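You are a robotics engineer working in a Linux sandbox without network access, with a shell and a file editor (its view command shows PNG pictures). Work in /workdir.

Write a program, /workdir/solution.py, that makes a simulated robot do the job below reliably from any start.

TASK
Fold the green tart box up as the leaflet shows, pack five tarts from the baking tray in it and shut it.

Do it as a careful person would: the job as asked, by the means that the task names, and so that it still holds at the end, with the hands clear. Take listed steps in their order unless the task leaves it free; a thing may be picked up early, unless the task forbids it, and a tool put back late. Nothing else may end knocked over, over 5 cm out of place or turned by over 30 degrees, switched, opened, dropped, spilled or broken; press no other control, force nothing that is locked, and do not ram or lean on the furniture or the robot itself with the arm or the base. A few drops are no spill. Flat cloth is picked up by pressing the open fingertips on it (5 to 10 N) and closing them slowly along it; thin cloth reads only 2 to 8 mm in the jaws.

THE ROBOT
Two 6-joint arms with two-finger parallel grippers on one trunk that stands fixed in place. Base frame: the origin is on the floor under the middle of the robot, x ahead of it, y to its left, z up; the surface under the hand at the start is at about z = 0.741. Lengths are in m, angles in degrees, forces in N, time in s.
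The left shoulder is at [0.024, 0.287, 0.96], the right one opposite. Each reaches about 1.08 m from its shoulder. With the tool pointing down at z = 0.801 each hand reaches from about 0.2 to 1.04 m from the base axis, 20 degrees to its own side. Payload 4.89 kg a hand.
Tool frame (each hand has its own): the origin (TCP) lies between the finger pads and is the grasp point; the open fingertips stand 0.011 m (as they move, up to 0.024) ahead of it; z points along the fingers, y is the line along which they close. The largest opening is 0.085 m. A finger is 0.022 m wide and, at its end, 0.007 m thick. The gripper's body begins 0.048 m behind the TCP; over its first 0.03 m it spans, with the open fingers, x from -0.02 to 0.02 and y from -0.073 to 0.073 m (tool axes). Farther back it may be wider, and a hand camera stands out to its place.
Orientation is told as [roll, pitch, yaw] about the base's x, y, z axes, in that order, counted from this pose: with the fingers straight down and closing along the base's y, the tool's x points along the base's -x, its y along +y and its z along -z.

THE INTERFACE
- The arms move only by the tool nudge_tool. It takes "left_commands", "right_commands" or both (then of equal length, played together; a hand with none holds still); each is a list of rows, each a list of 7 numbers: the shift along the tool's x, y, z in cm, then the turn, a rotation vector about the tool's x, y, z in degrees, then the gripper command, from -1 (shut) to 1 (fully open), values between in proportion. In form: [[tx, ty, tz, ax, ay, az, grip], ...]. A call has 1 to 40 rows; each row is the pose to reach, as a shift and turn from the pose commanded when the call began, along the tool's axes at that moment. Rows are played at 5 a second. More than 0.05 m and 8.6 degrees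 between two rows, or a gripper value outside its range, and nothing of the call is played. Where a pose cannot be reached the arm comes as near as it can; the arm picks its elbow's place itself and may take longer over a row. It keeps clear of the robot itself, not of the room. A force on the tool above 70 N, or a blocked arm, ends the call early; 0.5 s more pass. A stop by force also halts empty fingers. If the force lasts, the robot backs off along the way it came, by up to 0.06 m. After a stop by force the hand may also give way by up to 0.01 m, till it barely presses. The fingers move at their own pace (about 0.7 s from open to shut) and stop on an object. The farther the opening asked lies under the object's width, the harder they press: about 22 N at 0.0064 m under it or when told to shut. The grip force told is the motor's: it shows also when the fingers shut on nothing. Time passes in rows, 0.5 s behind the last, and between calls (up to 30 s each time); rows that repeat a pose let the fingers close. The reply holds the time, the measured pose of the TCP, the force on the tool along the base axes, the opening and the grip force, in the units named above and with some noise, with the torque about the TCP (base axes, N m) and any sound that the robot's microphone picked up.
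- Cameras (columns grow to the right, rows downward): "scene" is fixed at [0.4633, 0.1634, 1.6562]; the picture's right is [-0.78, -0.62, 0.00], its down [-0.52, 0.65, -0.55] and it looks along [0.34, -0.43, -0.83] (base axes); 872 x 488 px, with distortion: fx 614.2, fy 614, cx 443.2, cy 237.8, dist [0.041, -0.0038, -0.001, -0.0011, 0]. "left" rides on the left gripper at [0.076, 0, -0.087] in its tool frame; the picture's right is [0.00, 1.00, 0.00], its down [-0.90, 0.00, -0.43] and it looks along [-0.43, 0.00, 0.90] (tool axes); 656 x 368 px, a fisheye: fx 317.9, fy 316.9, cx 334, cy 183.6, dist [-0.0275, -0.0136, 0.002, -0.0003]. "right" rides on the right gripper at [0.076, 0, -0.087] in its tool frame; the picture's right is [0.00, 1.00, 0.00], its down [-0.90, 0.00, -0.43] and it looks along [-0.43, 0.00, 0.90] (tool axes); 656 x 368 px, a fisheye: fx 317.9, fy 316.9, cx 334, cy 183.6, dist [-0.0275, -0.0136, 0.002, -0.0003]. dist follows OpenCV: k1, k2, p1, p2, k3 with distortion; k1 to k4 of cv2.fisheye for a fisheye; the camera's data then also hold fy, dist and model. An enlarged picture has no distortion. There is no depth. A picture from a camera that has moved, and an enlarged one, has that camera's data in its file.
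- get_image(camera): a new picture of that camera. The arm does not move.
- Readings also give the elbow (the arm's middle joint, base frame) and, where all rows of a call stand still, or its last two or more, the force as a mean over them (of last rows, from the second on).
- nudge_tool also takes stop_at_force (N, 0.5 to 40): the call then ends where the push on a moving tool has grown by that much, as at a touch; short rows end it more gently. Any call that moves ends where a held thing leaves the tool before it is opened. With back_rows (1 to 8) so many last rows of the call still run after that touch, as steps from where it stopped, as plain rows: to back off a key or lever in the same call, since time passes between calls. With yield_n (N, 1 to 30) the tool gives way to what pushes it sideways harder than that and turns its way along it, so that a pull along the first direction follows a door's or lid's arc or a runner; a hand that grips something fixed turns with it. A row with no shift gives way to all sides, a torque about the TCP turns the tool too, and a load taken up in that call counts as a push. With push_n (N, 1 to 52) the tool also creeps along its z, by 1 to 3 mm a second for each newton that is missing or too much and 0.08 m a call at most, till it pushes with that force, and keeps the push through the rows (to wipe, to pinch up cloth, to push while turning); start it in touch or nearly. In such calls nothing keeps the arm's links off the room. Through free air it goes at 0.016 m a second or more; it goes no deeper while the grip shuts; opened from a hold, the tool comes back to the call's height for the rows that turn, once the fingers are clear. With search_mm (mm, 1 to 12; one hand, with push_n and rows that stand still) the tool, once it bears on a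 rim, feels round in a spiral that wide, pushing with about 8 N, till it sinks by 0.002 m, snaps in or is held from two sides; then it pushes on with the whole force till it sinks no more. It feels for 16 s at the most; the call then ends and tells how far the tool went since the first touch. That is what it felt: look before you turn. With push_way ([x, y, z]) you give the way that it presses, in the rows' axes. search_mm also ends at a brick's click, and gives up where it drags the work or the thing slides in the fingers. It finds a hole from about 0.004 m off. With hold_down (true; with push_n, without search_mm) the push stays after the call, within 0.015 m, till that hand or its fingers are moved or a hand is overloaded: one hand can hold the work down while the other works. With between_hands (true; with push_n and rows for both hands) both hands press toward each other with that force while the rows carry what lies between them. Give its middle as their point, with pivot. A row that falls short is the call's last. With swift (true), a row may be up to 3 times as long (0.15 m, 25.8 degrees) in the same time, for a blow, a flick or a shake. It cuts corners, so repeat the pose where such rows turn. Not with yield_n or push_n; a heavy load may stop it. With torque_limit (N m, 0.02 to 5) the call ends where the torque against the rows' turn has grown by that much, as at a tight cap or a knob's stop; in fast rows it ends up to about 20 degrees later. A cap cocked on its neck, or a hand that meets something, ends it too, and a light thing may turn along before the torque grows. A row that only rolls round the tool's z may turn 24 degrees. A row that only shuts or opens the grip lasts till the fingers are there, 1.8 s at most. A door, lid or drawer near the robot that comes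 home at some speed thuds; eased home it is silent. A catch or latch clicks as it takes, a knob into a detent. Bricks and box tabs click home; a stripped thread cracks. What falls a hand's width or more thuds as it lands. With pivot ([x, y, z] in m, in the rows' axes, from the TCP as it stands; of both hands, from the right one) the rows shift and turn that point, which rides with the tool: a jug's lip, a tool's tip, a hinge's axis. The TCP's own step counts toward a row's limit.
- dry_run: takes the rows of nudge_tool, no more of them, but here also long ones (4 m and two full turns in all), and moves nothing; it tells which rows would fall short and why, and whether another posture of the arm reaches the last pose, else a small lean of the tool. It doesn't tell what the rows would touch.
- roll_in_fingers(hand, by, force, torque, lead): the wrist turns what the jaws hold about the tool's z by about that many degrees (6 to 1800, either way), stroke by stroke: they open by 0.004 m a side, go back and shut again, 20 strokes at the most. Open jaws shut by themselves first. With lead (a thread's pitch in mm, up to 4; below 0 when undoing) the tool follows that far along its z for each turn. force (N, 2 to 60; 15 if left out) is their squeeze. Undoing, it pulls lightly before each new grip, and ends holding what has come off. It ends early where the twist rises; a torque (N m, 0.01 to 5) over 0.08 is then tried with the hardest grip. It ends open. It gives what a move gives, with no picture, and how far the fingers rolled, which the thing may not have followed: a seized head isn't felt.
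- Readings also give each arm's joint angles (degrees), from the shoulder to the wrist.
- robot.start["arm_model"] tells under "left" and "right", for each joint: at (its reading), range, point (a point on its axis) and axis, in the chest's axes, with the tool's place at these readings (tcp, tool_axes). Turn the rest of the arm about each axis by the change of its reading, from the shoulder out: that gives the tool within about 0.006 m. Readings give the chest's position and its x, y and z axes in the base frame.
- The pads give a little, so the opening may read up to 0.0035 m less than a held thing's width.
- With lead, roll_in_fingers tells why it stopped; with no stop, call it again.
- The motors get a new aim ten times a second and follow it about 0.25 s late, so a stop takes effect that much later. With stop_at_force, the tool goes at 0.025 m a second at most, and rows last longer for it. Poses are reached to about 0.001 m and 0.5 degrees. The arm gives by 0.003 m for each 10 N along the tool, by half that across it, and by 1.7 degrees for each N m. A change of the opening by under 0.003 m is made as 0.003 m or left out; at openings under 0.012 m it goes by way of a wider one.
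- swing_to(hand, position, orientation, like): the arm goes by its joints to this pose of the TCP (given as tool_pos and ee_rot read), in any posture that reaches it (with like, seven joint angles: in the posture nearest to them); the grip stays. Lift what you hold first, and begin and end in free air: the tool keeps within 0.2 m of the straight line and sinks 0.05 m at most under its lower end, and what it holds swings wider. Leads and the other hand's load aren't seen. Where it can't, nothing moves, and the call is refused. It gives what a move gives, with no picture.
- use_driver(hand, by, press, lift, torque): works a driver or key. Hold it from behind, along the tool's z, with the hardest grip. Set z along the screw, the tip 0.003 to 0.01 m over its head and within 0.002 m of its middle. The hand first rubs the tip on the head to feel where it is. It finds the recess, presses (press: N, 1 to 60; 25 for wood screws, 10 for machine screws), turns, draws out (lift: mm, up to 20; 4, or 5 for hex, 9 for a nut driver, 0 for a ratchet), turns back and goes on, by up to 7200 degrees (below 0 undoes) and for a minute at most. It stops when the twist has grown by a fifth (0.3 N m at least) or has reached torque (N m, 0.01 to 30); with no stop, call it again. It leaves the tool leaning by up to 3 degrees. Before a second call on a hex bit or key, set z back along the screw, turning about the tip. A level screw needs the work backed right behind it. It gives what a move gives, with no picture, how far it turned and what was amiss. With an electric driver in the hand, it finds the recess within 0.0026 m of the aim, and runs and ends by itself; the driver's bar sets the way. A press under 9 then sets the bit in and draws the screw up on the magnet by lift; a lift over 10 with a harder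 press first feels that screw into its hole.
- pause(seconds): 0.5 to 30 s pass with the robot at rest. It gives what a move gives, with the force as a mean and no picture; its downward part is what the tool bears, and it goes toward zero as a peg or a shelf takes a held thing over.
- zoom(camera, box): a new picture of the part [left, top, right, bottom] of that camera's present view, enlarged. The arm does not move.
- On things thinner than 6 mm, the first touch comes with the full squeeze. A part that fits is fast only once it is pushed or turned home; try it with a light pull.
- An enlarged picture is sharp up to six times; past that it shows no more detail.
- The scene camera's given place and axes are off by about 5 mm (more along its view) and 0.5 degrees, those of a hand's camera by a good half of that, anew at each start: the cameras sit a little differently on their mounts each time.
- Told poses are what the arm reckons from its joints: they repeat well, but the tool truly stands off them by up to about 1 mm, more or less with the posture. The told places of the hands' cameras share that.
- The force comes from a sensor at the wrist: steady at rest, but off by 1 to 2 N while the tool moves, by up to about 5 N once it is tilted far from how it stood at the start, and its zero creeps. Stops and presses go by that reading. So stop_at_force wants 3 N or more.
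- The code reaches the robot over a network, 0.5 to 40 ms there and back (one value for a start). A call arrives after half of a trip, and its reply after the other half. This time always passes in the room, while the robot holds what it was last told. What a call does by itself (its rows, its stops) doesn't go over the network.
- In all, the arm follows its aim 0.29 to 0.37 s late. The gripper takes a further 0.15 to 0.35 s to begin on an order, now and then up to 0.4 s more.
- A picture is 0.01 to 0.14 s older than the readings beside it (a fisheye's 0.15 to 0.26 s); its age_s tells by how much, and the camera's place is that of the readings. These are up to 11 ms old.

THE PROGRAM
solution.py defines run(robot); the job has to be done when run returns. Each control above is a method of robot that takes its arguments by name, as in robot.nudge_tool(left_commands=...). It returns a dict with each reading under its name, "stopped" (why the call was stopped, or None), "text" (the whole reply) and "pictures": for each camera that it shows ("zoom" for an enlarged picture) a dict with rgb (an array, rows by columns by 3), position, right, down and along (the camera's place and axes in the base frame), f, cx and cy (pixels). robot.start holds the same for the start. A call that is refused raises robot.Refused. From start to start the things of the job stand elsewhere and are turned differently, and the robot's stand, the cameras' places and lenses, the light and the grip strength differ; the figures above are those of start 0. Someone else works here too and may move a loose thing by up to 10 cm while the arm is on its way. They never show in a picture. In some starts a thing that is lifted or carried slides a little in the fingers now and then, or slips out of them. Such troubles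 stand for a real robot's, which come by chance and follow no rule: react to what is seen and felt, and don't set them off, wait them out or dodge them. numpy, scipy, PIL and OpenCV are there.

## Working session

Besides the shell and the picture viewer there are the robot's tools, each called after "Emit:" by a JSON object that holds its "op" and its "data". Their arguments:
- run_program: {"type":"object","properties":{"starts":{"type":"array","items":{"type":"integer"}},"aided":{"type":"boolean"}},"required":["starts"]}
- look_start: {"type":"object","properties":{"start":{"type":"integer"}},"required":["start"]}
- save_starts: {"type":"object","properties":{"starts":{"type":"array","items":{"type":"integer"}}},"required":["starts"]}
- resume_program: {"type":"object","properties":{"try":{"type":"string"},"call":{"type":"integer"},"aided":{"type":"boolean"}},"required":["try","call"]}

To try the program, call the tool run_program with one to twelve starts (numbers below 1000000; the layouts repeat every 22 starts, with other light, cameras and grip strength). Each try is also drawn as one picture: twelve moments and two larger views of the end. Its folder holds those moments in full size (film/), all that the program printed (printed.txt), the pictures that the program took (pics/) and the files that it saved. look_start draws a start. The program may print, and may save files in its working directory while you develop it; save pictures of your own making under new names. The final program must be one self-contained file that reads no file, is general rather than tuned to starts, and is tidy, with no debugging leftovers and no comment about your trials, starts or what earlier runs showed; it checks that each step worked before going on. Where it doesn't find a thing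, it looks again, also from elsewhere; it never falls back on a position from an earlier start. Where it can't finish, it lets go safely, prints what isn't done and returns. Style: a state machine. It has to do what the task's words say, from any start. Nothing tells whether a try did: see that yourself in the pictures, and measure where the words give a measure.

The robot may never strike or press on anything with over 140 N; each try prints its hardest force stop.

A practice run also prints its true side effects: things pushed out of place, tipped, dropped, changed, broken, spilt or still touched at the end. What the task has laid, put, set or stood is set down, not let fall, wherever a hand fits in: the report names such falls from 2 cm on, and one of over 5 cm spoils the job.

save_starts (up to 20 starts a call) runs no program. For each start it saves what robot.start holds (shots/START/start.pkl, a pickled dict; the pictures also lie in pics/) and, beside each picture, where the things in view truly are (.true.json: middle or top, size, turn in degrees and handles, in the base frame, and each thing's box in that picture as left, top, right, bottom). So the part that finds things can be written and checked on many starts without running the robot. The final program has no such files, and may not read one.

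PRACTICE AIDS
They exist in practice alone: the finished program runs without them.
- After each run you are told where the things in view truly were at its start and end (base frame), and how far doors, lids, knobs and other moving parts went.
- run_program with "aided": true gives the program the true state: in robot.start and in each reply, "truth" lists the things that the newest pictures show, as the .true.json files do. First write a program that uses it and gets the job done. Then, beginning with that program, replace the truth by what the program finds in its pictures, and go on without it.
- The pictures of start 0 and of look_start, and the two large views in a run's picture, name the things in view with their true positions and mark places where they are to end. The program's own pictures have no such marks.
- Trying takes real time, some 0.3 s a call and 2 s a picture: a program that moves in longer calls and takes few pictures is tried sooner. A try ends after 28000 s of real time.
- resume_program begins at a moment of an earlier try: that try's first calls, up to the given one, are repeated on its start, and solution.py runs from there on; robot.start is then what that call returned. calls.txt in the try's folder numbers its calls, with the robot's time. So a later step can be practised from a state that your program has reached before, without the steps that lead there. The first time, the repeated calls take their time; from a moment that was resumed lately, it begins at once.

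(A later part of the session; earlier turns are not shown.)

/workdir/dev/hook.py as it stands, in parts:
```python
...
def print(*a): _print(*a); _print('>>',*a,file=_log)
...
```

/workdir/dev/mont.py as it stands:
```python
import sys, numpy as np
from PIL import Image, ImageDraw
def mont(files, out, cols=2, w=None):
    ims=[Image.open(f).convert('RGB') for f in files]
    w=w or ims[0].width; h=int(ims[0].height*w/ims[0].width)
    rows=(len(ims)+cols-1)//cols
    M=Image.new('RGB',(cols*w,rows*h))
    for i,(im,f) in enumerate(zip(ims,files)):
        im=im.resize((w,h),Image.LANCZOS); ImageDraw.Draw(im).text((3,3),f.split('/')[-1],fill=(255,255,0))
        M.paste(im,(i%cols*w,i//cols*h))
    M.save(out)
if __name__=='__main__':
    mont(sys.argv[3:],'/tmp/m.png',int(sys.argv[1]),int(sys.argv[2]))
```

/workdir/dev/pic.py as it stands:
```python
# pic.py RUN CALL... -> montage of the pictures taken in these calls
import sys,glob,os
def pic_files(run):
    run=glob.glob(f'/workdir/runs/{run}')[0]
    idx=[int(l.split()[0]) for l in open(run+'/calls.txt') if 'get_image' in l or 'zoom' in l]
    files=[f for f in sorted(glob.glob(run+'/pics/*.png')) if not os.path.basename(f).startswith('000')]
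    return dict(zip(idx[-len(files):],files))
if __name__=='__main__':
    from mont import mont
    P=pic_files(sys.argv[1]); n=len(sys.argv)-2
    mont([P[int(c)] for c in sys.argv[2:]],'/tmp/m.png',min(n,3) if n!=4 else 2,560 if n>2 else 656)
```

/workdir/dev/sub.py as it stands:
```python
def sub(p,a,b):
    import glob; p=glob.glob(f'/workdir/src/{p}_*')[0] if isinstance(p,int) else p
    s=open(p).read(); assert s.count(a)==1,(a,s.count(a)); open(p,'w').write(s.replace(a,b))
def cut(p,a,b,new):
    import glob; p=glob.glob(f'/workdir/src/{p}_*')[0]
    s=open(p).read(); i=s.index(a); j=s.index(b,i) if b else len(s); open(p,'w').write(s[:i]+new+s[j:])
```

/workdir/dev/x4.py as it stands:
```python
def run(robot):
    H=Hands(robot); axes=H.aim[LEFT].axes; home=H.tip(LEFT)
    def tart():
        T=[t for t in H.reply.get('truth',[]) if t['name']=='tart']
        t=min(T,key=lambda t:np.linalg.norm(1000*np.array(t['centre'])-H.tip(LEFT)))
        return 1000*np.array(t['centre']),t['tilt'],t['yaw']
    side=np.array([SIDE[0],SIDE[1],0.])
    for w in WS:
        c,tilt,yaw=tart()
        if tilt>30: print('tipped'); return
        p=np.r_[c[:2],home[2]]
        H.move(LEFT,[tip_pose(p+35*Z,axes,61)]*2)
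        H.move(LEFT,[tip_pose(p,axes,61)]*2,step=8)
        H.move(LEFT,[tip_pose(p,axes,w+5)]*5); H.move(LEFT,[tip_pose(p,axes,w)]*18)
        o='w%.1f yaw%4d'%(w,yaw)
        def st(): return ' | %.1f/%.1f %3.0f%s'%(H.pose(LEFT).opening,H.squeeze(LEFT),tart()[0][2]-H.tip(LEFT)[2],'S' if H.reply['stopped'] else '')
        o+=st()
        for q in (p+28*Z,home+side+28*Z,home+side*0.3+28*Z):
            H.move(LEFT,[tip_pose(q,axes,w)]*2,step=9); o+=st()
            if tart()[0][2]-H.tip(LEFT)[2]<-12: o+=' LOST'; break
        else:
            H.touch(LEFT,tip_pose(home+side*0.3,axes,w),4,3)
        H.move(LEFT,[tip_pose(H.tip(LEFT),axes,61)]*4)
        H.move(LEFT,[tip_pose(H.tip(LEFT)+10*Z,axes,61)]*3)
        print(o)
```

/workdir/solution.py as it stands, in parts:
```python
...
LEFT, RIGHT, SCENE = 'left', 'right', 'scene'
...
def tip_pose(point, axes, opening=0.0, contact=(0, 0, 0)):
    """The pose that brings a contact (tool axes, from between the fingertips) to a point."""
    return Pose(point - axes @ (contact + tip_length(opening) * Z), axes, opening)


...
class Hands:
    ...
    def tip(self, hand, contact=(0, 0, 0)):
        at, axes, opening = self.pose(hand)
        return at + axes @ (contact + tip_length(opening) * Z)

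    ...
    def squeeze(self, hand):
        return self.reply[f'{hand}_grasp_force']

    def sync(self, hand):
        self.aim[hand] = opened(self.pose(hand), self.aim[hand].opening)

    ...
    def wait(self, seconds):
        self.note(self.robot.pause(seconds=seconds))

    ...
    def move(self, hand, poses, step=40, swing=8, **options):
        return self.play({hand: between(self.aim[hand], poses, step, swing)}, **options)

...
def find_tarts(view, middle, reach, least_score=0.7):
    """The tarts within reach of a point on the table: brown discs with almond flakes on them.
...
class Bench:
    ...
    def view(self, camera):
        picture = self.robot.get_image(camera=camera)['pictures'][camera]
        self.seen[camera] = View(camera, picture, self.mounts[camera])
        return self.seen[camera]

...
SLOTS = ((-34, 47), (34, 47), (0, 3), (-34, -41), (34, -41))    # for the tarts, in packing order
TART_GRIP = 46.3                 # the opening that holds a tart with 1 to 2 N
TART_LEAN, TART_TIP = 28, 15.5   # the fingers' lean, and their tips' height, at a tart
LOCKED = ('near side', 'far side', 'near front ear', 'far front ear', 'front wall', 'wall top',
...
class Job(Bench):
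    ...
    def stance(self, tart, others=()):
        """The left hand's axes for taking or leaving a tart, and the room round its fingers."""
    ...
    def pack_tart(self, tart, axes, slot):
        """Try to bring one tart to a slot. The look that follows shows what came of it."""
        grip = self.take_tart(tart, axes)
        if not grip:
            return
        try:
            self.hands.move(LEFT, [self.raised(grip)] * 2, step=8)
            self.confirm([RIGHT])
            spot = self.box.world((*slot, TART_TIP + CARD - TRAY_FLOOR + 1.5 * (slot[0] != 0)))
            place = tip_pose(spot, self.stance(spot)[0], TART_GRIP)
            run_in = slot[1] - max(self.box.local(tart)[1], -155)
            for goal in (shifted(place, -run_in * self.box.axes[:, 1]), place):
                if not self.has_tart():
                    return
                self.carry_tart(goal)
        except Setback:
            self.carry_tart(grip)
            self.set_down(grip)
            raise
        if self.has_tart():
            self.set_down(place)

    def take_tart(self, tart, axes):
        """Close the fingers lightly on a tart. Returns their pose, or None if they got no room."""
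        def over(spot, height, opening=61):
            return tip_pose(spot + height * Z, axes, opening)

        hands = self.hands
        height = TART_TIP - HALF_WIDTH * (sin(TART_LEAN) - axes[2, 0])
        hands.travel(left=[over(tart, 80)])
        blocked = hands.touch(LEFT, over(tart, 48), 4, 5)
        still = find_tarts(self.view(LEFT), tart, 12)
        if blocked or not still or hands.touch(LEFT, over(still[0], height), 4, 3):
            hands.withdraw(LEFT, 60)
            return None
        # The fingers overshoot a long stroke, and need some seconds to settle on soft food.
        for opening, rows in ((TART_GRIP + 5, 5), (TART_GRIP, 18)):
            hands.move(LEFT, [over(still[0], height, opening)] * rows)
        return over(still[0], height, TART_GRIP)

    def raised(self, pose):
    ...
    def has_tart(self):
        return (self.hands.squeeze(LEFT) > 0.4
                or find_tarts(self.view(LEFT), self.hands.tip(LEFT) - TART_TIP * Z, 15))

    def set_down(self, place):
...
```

Emit:
{"op": "resume_program", "data": {"try": "081_start20", "call": 265, "aided": true}}

```text
start 20: the program ran to its end; ended at 819 s after 126 calls; force stops 0; side effects: none; picture: runs/085_start20/film.png
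truly, at the start (base frame, m): green tart box middle [0.742, -0.204, 0.749], turned -168.0 degrees; tart middle [0.921, 0.079, 0.762], turned 87.0 degrees; green tart box inside top [0.743, -0.206, 0.75], turned -168.0 degrees; tart middle [0.771, 0.087, 0.762], turned -73.0 degrees; tart middle [0.85, 0.155, 0.762], turned -123.0 degrees; tart middle [0.925, 0.151, 0.762], turned 137.0 degrees; tart middle [0.846, 0.083, 0.762], turned -173.0 degrees; green tart box right side middle [0.632, -0.227, 0.749], turned to 0.0 degrees (shut 90.0, open 0.0); green tart box right back ear middle [0.656, -0.341, 0.749], turned to 0.0 degrees (shut 90.0, open 0.0); green tart box back wall middle [0.766, -0.319, 0.749], turned to -0.0 degrees (shut 90.0, open 0.0); green tart box right front ear middle [0.609, -0.112, 0.749], turned to -0.0 degrees (shut 90.0, open 0.0); green tart box front wall middle [0.719, -0.089, 0.749], turned to -0.0 degrees (shut 90.0, open 0.0); green tart box wall top middle [0.713, -0.061, 0.749], turned to -0.0 degrees (shut 90.0, open 0.0); green tart box left side middle [0.852, -0.182, 0.749], turned to 0.0 degrees (shut 90.0, open 0.0); green tart box right lid wing middle [0.689, -0.453, 0.749], turned to 0.0 degrees (shut 90.0, open 0.0); green tart box left back ear middle [0.875, -0.296, 0.749], turned to 0.0 degrees (shut 90.0, open 0.0)
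truly, at the end (base frame, m): green tart box middle [0.666, -0.159, 0.749], turned 178.0 degrees; tart middle [0.921, 0.079, 0.762], turned 87.0 degrees; green tart box inside top [0.666, -0.161, 0.75], turned 178.0 degrees; tart middle [0.772, 0.086, 0.762], turned -77.0 degrees; tart middle [0.85, 0.155, 0.762], turned -123.0 degrees; tart middle [0.925, 0.151, 0.762], turned 137.0 degrees; tart middle [0.846, 0.083, 0.762], turned -173.0 degrees; baking tray middle [0.848, 0.119, 0.752], turned 87.0 degrees; green tart box lid flap middle [0.655, -0.427, 0.905], turned to 57.6 degrees (shut 90.0, open 0.0); green tart box front wall middle [0.669, -0.068, 0.775], turned to 89.4 degrees (shut 90.0, open 0.0); green tart box wall top middle [0.669, -0.071, 0.8], turned to 86.2 degrees (shut 90.0, open 0.0); green tart box inner wall middle [0.669, -0.075, 0.775], turned to 93.0 degrees (shut 90.0, open 0.0); green tart box left lid wing middle [0.738, -0.355, 0.847], turned to 96.7 degrees (shut 90.0, open 0.0); green tart box right front ear middle [0.611, -0.069, 0.775], turned to 89.6 degrees (shut 90.0, open 0.0); green tart box lid middle [0.658, -0.362, 0.83], turned to 7.2 degrees (shut 90.0, open 0.0); green tart box right lid wing middle [0.578, -0.349, 0.847], turned to 96.2 degrees (shut 90.0, open 0.0)
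truly, parts that move: green tart box right side turns from 90 (shut) to 0 (open) degrees: 0 at the start, 0 to 0 on the way, 0 at the end; green tart box right back ear turns from 90 (shut) to 0 (open) degrees: 0 at the start, 0 to 0 on the way, 0 at the end; green tart box back wall turns from 90 (shut) to 0 (open) degrees: -0 at the start, -0 to -0 on the way, -0 at the end; green tart box right front ear turns from 90 (shut) to 0 (open) degrees: -0 at the start, -0 to 89.6 on the way, 89.6 at the end; green tart box front wall turns from 90 (shut) to 0 (open) degrees: -0 at the start, -0 to 89.4 on the way, 89.4 at the end; green tart box wall top turns from 90 (shut) to 0 (open) degrees: -0 at the start, -0 to 86.2 on the way, 86.2 at the end; green tart box left side turns from 90 (shut) to 0 (open) degrees: 0 at the start, 0 to 0 on the way, 0 at the end; green tart box right lid wing turns from 90 (shut) to 0 (open) degrees: 0 at the start, 0 to 96.2 on the way, 96.2 at the end
w43.0 yaw -73 | 44.5/3.3  -1 | 44.5/3.1  -1 | 44.5/2.9  -1 | 44.5/2.5  -1
w43.0 yaw -73 | 44.7/2.7  -2 | 44.7/2.9  -1 | 44.7/1.9  -1 | 44.7/3.1  -1
w43.0 yaw -73 | 44.5/2.7  -2 | 44.5/2.3  -1 | 44.5/2.3  -1 | 44.5/2.8  -1
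w43.0 yaw -74 | 44.5/2.5  -1 | 44.5/2.4  -1 | 44.5/2.5  -1 | 44.5/2.6  -1
w43.0 yaw -74 | 43.2/4.0  -1 | 43.2/3.3  -1 | 43.2/4.2  -1 | 43.2/3.8  -1
w43.0 yaw -74 | 44.0/2.8  -1 | 44.0/2.5  -1 | 44.0/2.8  -1 | 44.0/2.8  -1
w43.0 yaw -75 | 43.2/8.7  -2 | 43.2/0.0 -29 LOST
w43.0 yaw -75 | 52.7/0.0  -3S | 42.8/0.0 -29 LOST
w43.0 yaw -77 | 43.5/3.0  -1 | 43.5/2.7  -0 | 43.5/2.7  -1 | 43.5/2.6  -1
w43.0 yaw -77 | 43.5/2.8  -1 | 43.5/2.9  -1 | 43.5/2.2  -1 | 43.5/2.6  -1
w43.0 yaw -77 | 44.5/2.5  -1 | 44.5/2.6  -1 | 44.5/2.3  -1 | 44.5/2.8  -1
w43.0 yaw -77 | 46.7/2.7  -1S | 44.0/3.2  -1 | 44.0/2.6  -1 | 44.0/3.0  -1
```

```bash
cd /workdir && python3 - <<'EOF'
exec(open('dev/sub.py').read())
sub(1,'''    def sync(self, hand):
''','''    def mean_squeeze(self, hand):
        """The grip force over two seconds; one reading is too noisy for a light grip."""
        readings = []
        for _ in range(4):
            self.wait(0.5)
            readings.append(self.squeeze(hand))
        return np.mean(readings)

    def sync(self, hand):
''')
sub(5,"TART_GRIP = 46.3                 # the opening that holds a tart with 1 to 2 N\n",
      "TART_GRIPS = (45.6, 44.6, 43.8)  # openings to try in turn, till a tart is held with 1 to 2 N\n")
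sub(5,"self.stance(spot)[0], TART_GRIP)","self.stance(spot)[0], grip.opening)")
sub(5,'''        # The fingers overshoot a long stroke, and need some seconds to settle on soft food.
        for opening, rows in ((TART_GRIP + 5, 5), (TART_GRIP, 18)):
            hands.move(LEFT, [over(still[0], height, opening)] * rows)
        return over(still[0], height, TART_GRIP)
''','''        for opening in TART_GRIPS:
            # The fingers overshoot a long stroke, and need some seconds to settle on soft food.
            grip = over(still[0], height, opening)
            hands.move(LEFT, [over(still[0], height, opening + 5)] * 5)
            hands.move(LEFT, [grip] * 18)
            if hands.mean_squeeze(LEFT) > 1.1:
                break
        return grip
''')
sub(5,'''        return (self.hands.squeeze(LEFT) > 0.4
                or find_tarts(self.view(LEFT), self.hands.tip(LEFT) - TART_TIP * Z, 15))
''','''        return self.hands.squeeze(LEFT) > 0.5 or self.hands.mean_squeeze(LEFT) > 0.2
''')
sub('/workdir/dev/x4.py',"""        H.move(LEFT,[tip_pose(p,axes,w+5)]*5); H.move(LEFT,[tip_pose(p,axes,w)]*18)
        o='w%.1f yaw%4d'%(w,yaw)
""","""        o=''
        for w in TART_GRIPS:
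            H.move(LEFT,[tip_pose(p,axes,w+5)]*5); H.move(LEFT,[tip_pose(p,axes,w)]*18)
            m=H.mean_squeeze(LEFT); o+='%.1f '%m
            if m>1.1: break
""")
EOF
grep -n "TART_GRIP\b" src/*.py; (cat src/[1-9]_*.py dev/x4.py; echo "SIDE=(70,100); WS=[0]*30") > solution.py
```

```text
(no output)
```

Emit:
{"op": "resume_program", "data": {"try": "080_start28", "call": 354, "aided": true}}

```text
start 28: the program ran to its end; ended at 1659 s after 496 calls; force stops 0; side effects: none; picture: runs/086_start28/film.png
truly, at the start (base frame, m): green tart box middle [0.759, -0.252, 0.744], turned 153.0 degrees; tart middle [0.754, 0.205, 0.758], turned 41.0 degrees; green tart box inside top [0.758, -0.253, 0.746], turned 153.0 degrees; tart middle [0.689, 0.166, 0.758], turned -59.0 degrees; tart middle [0.79, 0.143, 0.758], turned 91.0 degrees; tart middle [0.818, 0.243, 0.758], turned 141.0 degrees; tart middle [0.726, 0.104, 0.758], turned -9.0 degrees; green tart box right side middle [0.66, -0.2, 0.744], turned to 0.0 degrees (shut 90.0, open 0.0); green tart box right back ear middle [0.606, -0.304, 0.744], turned to 0.0 degrees (shut 90.0, open 0.0); green tart box right front ear middle [0.714, -0.096, 0.744], turned to -0.0 degrees (shut 90.0, open 0.0); green tart box right lid wing middle [0.561, -0.411, 0.744], turned to 0.0 degrees (shut 90.0, open 0.0); green tart box back wall middle [0.705, -0.356, 0.744], turned to -0.0 degrees (shut 90.0, open 0.0); baking tray middle [0.772, 0.174, 0.748], turned -59.0 degrees; green tart box lid middle [0.654, -0.455, 0.744], turned to -0.0 degrees (shut 90.0, open 0.0); green tart box front wall middle [0.813, -0.148, 0.744], turned to -0.0 degrees (shut 90.0, open 0.0); green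 tart box wall top middle [0.827, -0.122, 0.744], turned to -0.0 degrees (shut 90.0, open 0.0)
truly, at the end (base frame, m): green tart box middle [0.681, -0.159, 0.744], turned -174.0 degrees; tart middle [0.722, -0.202, 0.757], turned 51.0 degrees; green tart box inside top [0.682, -0.161, 0.746], turned -174.0 degrees; tart middle [0.655, -0.209, 0.757], turned -96.0 degrees; tart middle [0.683, -0.163, 0.757], turned -2.0 degrees; tart middle [0.711, -0.114, 0.757], turned 91.0 degrees; tart middle [0.747, 0.135, 0.758], turned -15.0 degrees; baking tray middle [0.772, 0.173, 0.748], turned -59.0 degrees; green tart box lid flap middle [0.708, -0.426, 0.9], turned to 57.2 degrees (shut 90.0, open 0.0); green tart box left lid wing middle [0.78, -0.343, 0.842], turned to 97.1 degrees (shut 90.0, open 0.0); green tart box front wall middle [0.672, -0.068, 0.77], turned to 89.4 degrees (shut 90.0, open 0.0); green tart box wall top middle [0.673, -0.071, 0.795], turned to 84.9 degrees (shut 90.0, open 0.0); green tart box lid middle [0.701, -0.361, 0.825], turned to 7.7 degrees (shut 90.0, open 0.0); green tart box inner wall middle [0.673, -0.075, 0.771], turned to 94.2 degrees (shut 90.0, open 0.0); green tart box right lid wing middle [0.621, -0.359, 0.842], turned to 95.4 degrees (shut 90.0, open 0.0); green tart box left back ear middle [0.749, -0.244, 0.77], turned to 83.3 degrees (shut 90.0, open 0.0)
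truly, parts that move: green tart box right side turns from 90 (shut) to 0 (open) degrees: 0 at the start, 0 to 0 on the way, 0 at the end; green tart box right back ear turns from 90 (shut) to 0 (open) degrees: 0 at the start, 0 to 83.3 on the way, 83.3 at the end; green tart box right front ear turns from 90 (shut) to 0 (open) degrees: -0 at the start, -0 to -0 on the way, -0 at the end; green tart box right lid wing turns from 90 (shut) to 0 (open) degrees: 0 at the start, 0 to 95.4 on the way, 95.4 at the end; green tart box back wall turns from 90 (shut) to 0 (open) degrees: -0 at the start, -0 to 31 on the way, 31 at the end; green tart box lid turns from 90 (shut) to 0 (open) degrees: -0 at the start, -0 to 7.7 on the way, 7.7 at the end; green tart box front wall turns from 90 (shut) to 0 (open) degrees: -0 at the start, -0 to 89.4 on the way, 89.4 at the end; green tart box wall top turns from 90 (shut) to 0 (open) degrees: -0 at the start, -0 to 84.9 on the way, 84.9 at the end
1.8  | 46.0/1.7  -0 | 46.0/1.5  -1 | 46.0/1.4  -1 | 46.0/1.1  -1
1.9  | 45.6/1.3   0 | 45.6/1.7  -0 | 45.6/1.8  -0 | 45.6/1.5  -0
0.9 1.4  | 45.2/1.0   0 | 45.2/1.4   0 | 45.2/1.7   0 | 45.2/1.5  -0
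0.4 1.8  | 44.8/1.8   0 | 44.5/1.7   0 | 44.5/1.3  -1 | 44.5/1.3  -1
0.9 1.3  | 45.2/1.1   0 | 45.2/1.1   0 | 45.2/0.8   0 | 45.2/1.3   0
1.6  | 44.8/1.3   0 | 44.8/1.8   0 | 44.8/1.6   0 | 44.8/1.4   0
0.9 1.2  | 45.2/1.5   0 | 45.2/1.3  -0 | 45.2/1.7   0 | 45.2/1.3   1
1.7  | 44.5/1.4   0 | 44.5/1.6   0 | 44.5/1.4   0 | 44.5/1.7  -1
0.5 1.7  | 44.8/1.9   0 | 44.8/1.1   0 | 44.8/1.4   0 | 44.8/1.1  -0
1.5  | 44.8/1.3   1 | 44.8/1.6   0 | 44.8/0.9   1 | 44.8/1.4   0
1.2  | 45.6/1.3   0 | 45.6/0.8   0 | 45.6/0.9   0 | 45.6/0.9   0
0.8 1.5  | 44.5/1.6   0 | 44.5/1.6  -0 | 44.5/1.8  -0 | 44.5/1.7   0
1.1 1.2  | 44.8/1.1   0 | 44.5/0.1 -27 LOST
0.9 1.8  | 44.5/2.0   1 | 44.5/1.3   0 | 44.5/1.1   0 | 44.5/1.0   0
1.5  | 44.8/1.3   1 | 44.8/1.3  -0 | 44.8/0.8   0 | 44.8/1.9   0
0.7 1.1 2.5  | 42.9/2.6   1 | 42.9/2.6   1 | 42.9/2.8   0 | 42.9/2.6   1
0.7 1.7  | 44.1/2.0   0 | 44.1/1.7   0 | 44.1/1.4   0 | 44.1/1.9  -0
0.8 1.9  | 44.1/1.8   0 | 44.1/2.0   0 | 44.1/1.8   0 | 44.1/1.6  -0
1.6  | 44.5/1.5   0 | 44.5/1.5   0 | 44.1/1.4   1 | 44.5/1.4   0
1.4  | 44.5/1.4   0 | 44.5/1.5   0 | 44.5/1.0   0 | 44.5/0.6  -0
1.6  | 44.5/1.8   0 | 44.1/1.8   0 | 44.1/1.5  -0 | 44.1/1.3   0
1.4  | 44.5/1.6  -0 | 44.5/1.2  -0 | 44.5/1.7  -0 | 44.5/1.1  -1
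1.5  | 44.5/1.2   0 | 44.5/1.3   0 | 44.5/1.4  -0 | 44.5/1.3   0
1.6  | 44.5/1.7  -0 | 44.5/1.2  -0 | 44.5/1.7  -0 | 44.5/1.3   0
1.4  | 44.5/1.4  -0 | 44.5/1.5  -0 | 44.5/1.4  -0 | 44.5/1.2   0
1.2  | 44.5/1.5  -0 | 44.5/1.9  -1 | 44.5/1.1  -1 | 44.5/1.8  -1
1.4  | 44.5/1.1  -0 | 44.5/1.3  -0 | 44.5/1.6  -0 | 44.5/1.9  -1
1.5  | 44.5/1.1  -0 | 44.5/1.1  -1 | 44.5/1.2  -1 | 44.5/1.1  -1
1.4  | 44.5/1.7  -1 | 44.1/1.5  -1 | 44.1/0.8  -2 | 44.5/2.0  -3
1.5  | 44.5/1.1  -0 | 44.5/1.8  -1 | 44.5/1.2  -0 | 44.5/1.6  -1
```

```bash
cd /workdir && cat src/[1-9]_*.py > solution.py && cp solution.py backup/v5.py; python3 - <<'EOF'
import sys,re; sys.path.insert(0,'dev')
from pic import pic_files
from mont import mont
for s,a,b in ((32,52,76),(20,110,140)):
    L=open(f'runs/080_start{s}/calls.txt').read().split('\n')
    print(s,' | '.join(l.replace(' s nudge_tool',' n').replace(' s get_image',' i') for l in L[a:b]))
P=pic_files('080_start32'); Q=pic_files('080_start20')
mont([P[59],P[60],P[67],P[69],P[70],P[75],Q[117],Q[131],Q[132]],'/tmp/m.png',3,560)
EOF
sed -n '/raise_sides/,/fold_back_ears/p' runs/081_start32/log.txt | grep -E "bear_down|hover" | cut -c1-140
```

```text
32 53 98.3 n | 54 99.8 n | 55 104.2 n | 56 104.2 i | 57 104.2 i | 58 108.1 n | 59 108.1 i | 60 108.2 i | 61 112.5 n | 62 114.5 n | 63 116.4 n | 64 118.3 n | 65 122.4 n | 66 122.4 i | 67 122.5 i | 68 127.1 n | 69 127.1 i | 70 127.2 i | 71 131.6 n | 72 133.2 n | 73 134.9 n | 74 134.9 i | 75 135.0 i | 76 139.0 n
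20 111 235.6 n | 112 239.8 n | 113 239.8 i | 114 239.9 i | 115 243.8 n | 116 243.8 i | 117 243.8 i | 118 245.2 n | 119 247.8 n | 120 250.3 n | 121 254.2 n | 122 255.9 n | 123 257.7 n | 124 259.2 n | 125 262.3 n | 126 264.2 n | 127 265.9 n | 128 269.5 n | 129 271.1 n | 130 272.8 n | 131 272.8 i | 132 272.8 i | 133 279.4 n | 134 282.8 n | 135 283.9 n | 136 285.4 n | 137 290.5 n | 138 290.6 i | 139 290.6 i | 140 292.8 n
19 hover:719 R(-0.1 117.3 92.4)w84.8/0.0 F(-1 -0 0) d(0 -1 -0 t0)  
30 hover:719 R(0.1 117.8 93.1)w84.8/0.1 F(-1 -0 0) d(-0 -1 -0 t0)  
41 hover:719 L(-31.3 -39.4 100.8)w49.9/0.1 F(-1 0 -0) d(-0 -0 0 t0)  
44 bear_down:729 L(-29.7 -40.2 17.2)w49.9/0.1 F(0 -0 0) d(-0 -0 0 t0)  
45 bear_down:730 L(-29.8 -40.0 10.9)w49.9/0.0 F(1 -0 1) d(-0 -0 0 t0) TOUCH 
46 bear_down:733 L(-30.4 -39.8 10.2)w52.8/7.8 F(4 -1 28) d(-0 -0 0 t0)  
58 hover:719 L(30.8 -39.6 100.4)w50.6/0.1 F(-1 0 -0) d(0 -1 0 t0)  
61 bear_down:729 L(29.5 -39.4 18.7)w50.6/0.1 F(-0 0 -0) d(-0 -1 0 t0) NS86  
62 bear_down:730 L(29.4 -39.2 10.7)w50.6/0.1 F(-0 0 1) d(0 -1 0 t0) NS85 TOUCH 
63 bear_down:733 L(29.0 -39.4 10.3)w51.8/7.7 F(4 -2 27) d(0 -1 0 t0)  
```

View /tmp/m.png

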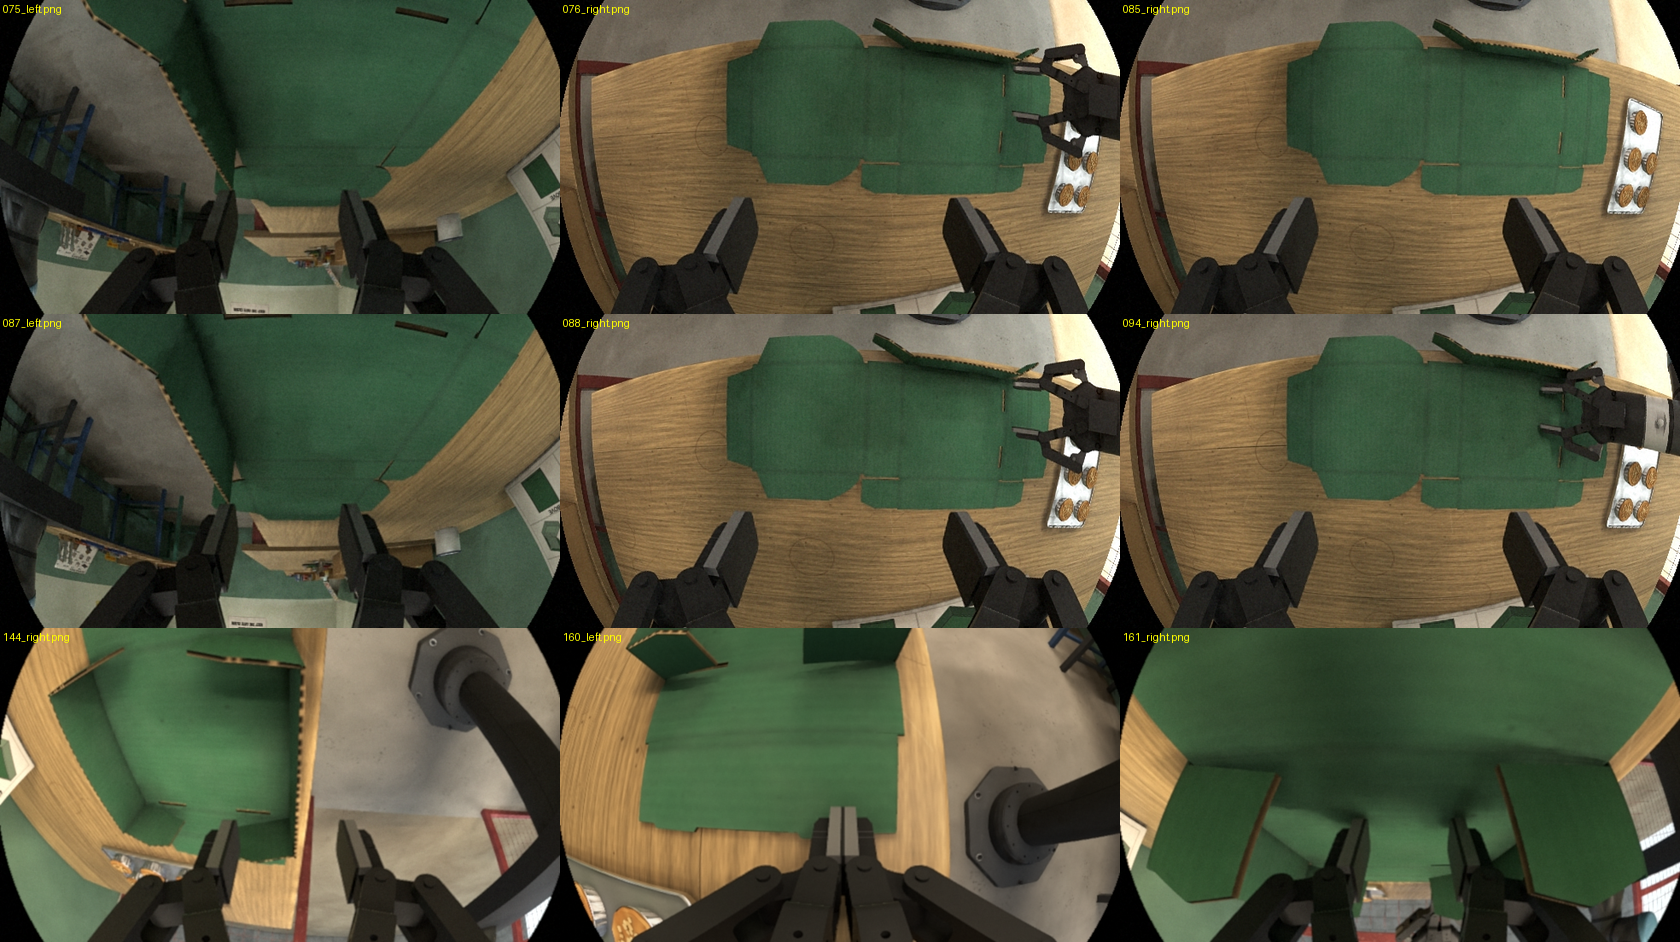

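Emit:
{"op": "run_program", "data": {"starts": [37,38,40,41,44,46,49,51,52,55,58,61]}}

```text
start 37: the program ran to its end; ended at 866 s after 396 calls; force stops 0; side effects: none; picture: runs/087_start37/film.png
truly, at the start (base frame, m): green tart box middle [0.717, -0.23, 0.735], turned -167.0 degrees; tart middle [0.864, 0.053, 0.748], turned 76.0 degrees; green tart box inside top [0.717, -0.232, 0.736], turned -167.0 degrees; tart middle [0.772, 0.102, 0.748], turned -74.0 degrees; tart middle [0.792, 0.032, 0.748], turned -24.0 degrees; tart middle [0.917, 0.143, 0.748], turned 126.0 degrees; tart middle [0.844, 0.122, 0.748], turned 26.0 degrees; green tart box right side middle [0.608, -0.256, 0.735], turned to 0.0 degrees (shut 90.0, open 0.0); green tart box right front ear middle [0.581, -0.142, 0.735], turned to -0.0 degrees (shut 90.0, open 0.0); green tart box right back ear middle [0.635, -0.37, 0.735], turned to 0.0 degrees (shut 90.0, open 0.0); green tart box front wall middle [0.69, -0.116, 0.735], turned to -0.0 degrees (shut 90.0, open 0.0); green tart box back wall middle [0.744, -0.345, 0.735], turned to -0.0 degrees (shut 90.0, open 0.0); green tart box wall top middle [0.683, -0.088, 0.735], turned to -0.0 degrees (shut 90.0, open 0.0); green tart box inner wall middle [0.677, -0.06, 0.735], turned to 0.0 degrees (shut 90.0, open 0.0); green tart box right lid wing middle [0.671, -0.48, 0.735], turned to 0.0 degrees (shut 90.0, open 0.0); green tart box left side middle [0.826, -0.205, 0.735], turned to 0.0 degrees (shut 90.0, open 0.0)
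truly, at the end (base frame, m): green tart box inside top [0.679, -0.159, 0.736], turned 173.0 degrees; green tart box wall top middle [0.69, -0.069, 0.786], turned to 84.3 degrees (shut 90.0, open 0.0); green tart box back wall middle [0.667, -0.249, 0.76], turned to 87.8 degrees (shut 90.0, open 0.0); green tart box front wall middle [0.691, -0.066, 0.76], turned to 89.5 degrees (shut 90.0, open 0.0); green tart box inner wall middle [0.69, -0.073, 0.761], turned to 94.9 degrees (shut 90.0, open 0.0); green tart box lid middle [0.678, -0.164, 0.784], turned to 93.5 degrees (shut 90.0, open 0.0); green tart box lid flap middle [0.689, -0.077, 0.761], turned to 86.3 degrees (shut 90.0, open 0.0); green tart box right back ear middle [0.61, -0.237, 0.76], turned to 89.5 degrees (shut 90.0, open 0.0); green tart box left side middle [0.765, -0.168, 0.76], turned to 89.5 degrees (shut 90.0, open 0.0); baking tray middle [0.854, 0.088, 0.738], turned -74.0 degrees; green tart box right lid wing middle [0.599, -0.151, 0.764], turned to 95.8 degrees (shut 90.0, open 0.0); green tart box right side middle [0.593, -0.146, 0.76], turned to 89.5 degrees (shut 90.0, open 0.0); leaflet middle [1.068, -0.321, 0.866], turned -85.0 degrees
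truly, parts that move: green tart box right side turns from 90 (shut) to 0 (open) degrees: 0 at the start, 0 to 154.4 on the way, 89.5 at the end; green tart box right front ear turns from 90 (shut) to 0 (open) degrees: -0 at the start, -57.4 to 150.1 on the way, 89.6 at the end; green tart box right back ear turns from 90 (shut) to 0 (open) degrees: 0 at the start, -57.4 to 150.4 on the way, 89.5 at the end; green tart box front wall turns from 90 (shut) to 0 (open) degrees: -0 at the start, -0 to 90.5 on the way, 89.5 at the end; green tart box back wall turns from 90 (shut) to 0 (open) degrees: -0 at the start, -0 to 90.5 on the way, 87.8 at the end; green tart box wall top turns from 90 (shut) to 0 (open) degrees: -0 at the start, -0.4 to 97.9 on the way, 84.3 at the end; green tart box inner wall turns from 90 (shut) to 0 (open) degrees: 0 at the start, 0 to 107.4 on the way, 94.9 at the end; green tart box right lid wing turns from 90 (shut) to 0 (open) degrees: 0 at the start, 0 to 164.1 on the way, 95.8 at the end
Done: the box is folded, holds five tarts and is shut.

start 38: the program ran to its end; ended at 856 s after 377 calls; force stops 0; side effects: none; picture: runs/087_start38/film.png
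truly, at the start (base frame, m): green tart box middle [0.74, -0.173, 0.744], turned 143.0 degrees; tart middle [0.746, 0.113, 0.757], turned -81.0 degrees; green tart box inside top [0.739, -0.175, 0.745], turned 143.0 degrees; tart middle [0.893, 0.084, 0.757], turned 79.0 degrees; tart middle [0.907, 0.154, 0.757], turned 129.0 degrees; tart middle [0.819, 0.099, 0.757], turned 179.0 degrees; tart middle [0.833, 0.169, 0.757], turned -131.0 degrees; green tart box right lid wing middle [0.52, -0.299, 0.744], turned to 0.0 degrees (shut 90.0, open 0.0); green tart box right back ear middle [0.581, -0.2, 0.744], turned to 0.0 degrees (shut 90.0, open 0.0); green tart box lid middle [0.604, -0.357, 0.744], turned to -0.0 degrees (shut 90.0, open 0.0); green tart box back wall middle [0.67, -0.267, 0.744], turned to -0.0 degrees (shut 90.0, open 0.0); green tart box lid flap middle [0.539, -0.443, 0.744], turned to 0.0 degrees (shut 90.0, open 0.0); green tart box left lid wing middle [0.683, -0.421, 0.744], turned to 0.0 degrees (shut 90.0, open 0.0); green tart box right side middle [0.65, -0.106, 0.744], turned to 0.0 degrees (shut 90.0, open 0.0); green tart box left back ear middle [0.761, -0.334, 0.744], turned to 0.0 degrees (shut 90.0, open 0.0); baking tray middle [0.826, 0.134, 0.747], turned 79.0 degrees
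truly, at the end (base frame, m): green tart box middle [0.679, -0.168, 0.744], turned 173.0 degrees; green tart box inside top [0.678, -0.17, 0.745], turned 173.0 degrees; green tart box wall top middle [0.689, -0.08, 0.795], turned to 86.9 degrees (shut 90.0, open 0.0); green tart box back wall middle [0.668, -0.26, 0.77], turned to 88.7 degrees (shut 90.0, open 0.0); green tart box front wall middle [0.689, -0.077, 0.77], turned to 89.4 degrees (shut 90.0, open 0.0); green tart box inner wall middle [0.688, -0.084, 0.77], turned to 92.3 degrees (shut 90.0, open 0.0); green tart box lid middle [0.678, -0.174, 0.793], turned to 92.6 degrees (shut 90.0, open 0.0); green tart box right back ear middle [0.61, -0.249, 0.77], turned to 89.5 degrees (shut 90.0, open 0.0); green tart box lid flap middle [0.688, -0.088, 0.77], turned to 87.3 degrees (shut 90.0, open 0.0); green tart box left lid wing middle [0.758, -0.181, 0.773], turned to 94.2 degrees (shut 90.0, open 0.0); green tart box left side middle [0.765, -0.178, 0.77], turned to 89.4 degrees (shut 90.0, open 0.0); baking tray middle [0.826, 0.134, 0.747], turned 79.0 degrees; green tart box right lid wing middle [0.599, -0.162, 0.773], turned to 95.9 degrees (shut 90.0, open 0.0); green tart box right side middle [0.592, -0.158, 0.77], turned to 89.4 degrees (shut 90.0, open 0.0); leaflet middle [1.07, -0.248, 0.875], turned -117.0 degrees
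truly, parts that move: green tart box right lid wing turns from 90 (shut) to 0 (open) degrees: 0 at the start, 0 to 164.1 on the way, 95.9 at the end; green tart box right back ear turns from 90 (shut) to 0 (open) degrees: 0 at the start, -57.2 to 150.7 on the way, 89.5 at the end; green tart box lid turns from 90 (shut) to 0 (open) degrees: -0 at the start, -1.4 to 92.6 on the way, 92.6 at the end; green tart box back wall turns from 90 (shut) to 0 (open) degrees: -0 at the start, -0.1 to 90.5 on the way, 88.7 at the end; green tart box lid flap turns from 90 (shut) to 0 (open) degrees: 0 at the start, -1.6 to 118.4 on the way, 87.3 at the end; green tart box left lid wing turns from 90 (shut) to 0 (open) degrees: 0 at the start, 0 to 161.4 on the way, 94.2 at the end; green tart box right side turns from 90 (shut) to 0 (open) degrees: 0 at the start, 0 to 154.4 on the way, 89.4 at the end; green tart box left back ear turns from 90 (shut) to 0 (open) degrees: 0 at the start, -46.1 to 150.1 on the way, 89.5 at the end
Done: the box is folded, holds five tarts and is shut.

start 40: the program ran to its end; ended at 851 s after 388 calls; force stops 0; side effects: none; picture: runs/087_start40/film.png
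truly, at the start (base frame, m): green tart box middle [0.701, -0.292, 0.732], turned 157.0 degrees; tart middle [0.822, 0.113, 0.745], turned 110.0 degrees; green tart box inside top [0.7, -0.294, 0.733], turned 157.0 degrees; tart middle [0.766, 0.159, 0.745], turned 60.0 degrees; tart middle [0.774, 0.055, 0.745], turned 10.0 degrees; tart middle [0.814, 0.217, 0.745], turned 160.0 degrees; tart middle [0.718, 0.101, 0.745], turned -40.0 degrees; green tart box right front ear middle [0.645, -0.14, 0.732], turned to -0.0 degrees (shut 90.0, open 0.0); green tart box right side middle [0.598, -0.248, 0.732], turned to 0.0 degrees (shut 90.0, open 0.0); green tart box front wall middle [0.747, -0.185, 0.732], turned to -0.0 degrees (shut 90.0, open 0.0); green tart box wall top middle [0.759, -0.158, 0.732], turned to -0.0 degrees (shut 90.0, open 0.0); green tart box inner wall middle [0.77, -0.132, 0.732], turned to -0.0 degrees (shut 90.0, open 0.0); baking tray middle [0.794, 0.136, 0.735], turned -40.0 degrees; green tart box left front ear middle [0.85, -0.229, 0.732], turned to -0.0 degrees (shut 90.0, open 0.0); green tart box right back ear middle [0.552, -0.355, 0.732], turned to 0.0 degrees (shut 90.0, open 0.0); green tart box left side middle [0.804, -0.337, 0.732], turned to 0.0 degrees (shut 90.0, open 0.0)
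truly, at the end (base frame, m): green tart box inside top [0.652, -0.159, 0.733], turned 177.0 degrees; green tart box wall top middle [0.657, -0.068, 0.783], turned to 85.5 degrees (shut 90.0, open 0.0); green tart box back wall middle [0.648, -0.249, 0.757], turned to 89.3 degrees (shut 90.0, open 0.0); green tart box front wall middle [0.657, -0.065, 0.757], turned to 89.5 degrees (shut 90.0, open 0.0); green tart box inner wall middle [0.657, -0.072, 0.758], turned to 93.6 degrees (shut 90.0, open 0.0); green tart box lid flap middle [0.656, -0.076, 0.758], turned to 88.2 degrees (shut 90.0, open 0.0); green tart box lid middle [0.652, -0.162, 0.781], turned to 91.9 degrees (shut 90.0, open 0.0); baking tray middle [0.794, 0.136, 0.735], turned -40.0 degrees; green tart box left side middle [0.739, -0.161, 0.757], turned to 89.4 degrees (shut 90.0, open 0.0); green tart box right lid wing middle [0.573, -0.156, 0.761], turned to 97.0 degrees (shut 90.0, open 0.0); green tart box right side middle [0.566, -0.153, 0.757], turned to 89.4 degrees (shut 90.0, open 0.0); leaflet middle [1.04, -0.385, 0.863], turned -112.0 degrees
truly, parts that move: green tart box right front ear turns from 90 (shut) to 0 (open) degrees: -0 at the start, -61 to 150.6 on the way, 89.6 at the end; green tart box right side turns from 90 (shut) to 0 (open) degrees: 0 at the start, 0 to 155.5 on the way, 89.4 at the end; green tart box front wall turns from 90 (shut) to 0 (open) degrees: -0 at the start, -0 to 90.5 on the way, 89.5 at the end; green tart box wall top turns from 90 (shut) to 0 (open) degrees: -0 at the start, -0.6 to 97.8 on the way, 85.5 at the end; green tart box inner wall turns from 90 (shut) to 0 (open) degrees: -0 at the start, -0 to 108.8 on the way, 93.6 at the end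; green tart box left front ear turns from 90 (shut) to 0 (open) degrees: -0 at the start, -44.8 to 154.2 on the way, 89.6 at the end; green tart box right back ear turns from 90 (shut) to 0 (open) degrees: 0 at the start, -60.9 to 151.2 on the way, 89.6 at the end; green tart box left side turns from 90 (shut) to 0 (open) degrees: 0 at the start, 0 to 151 on the way, 89.4 at the end
Done: the box is folded, holds five tarts and is shut.

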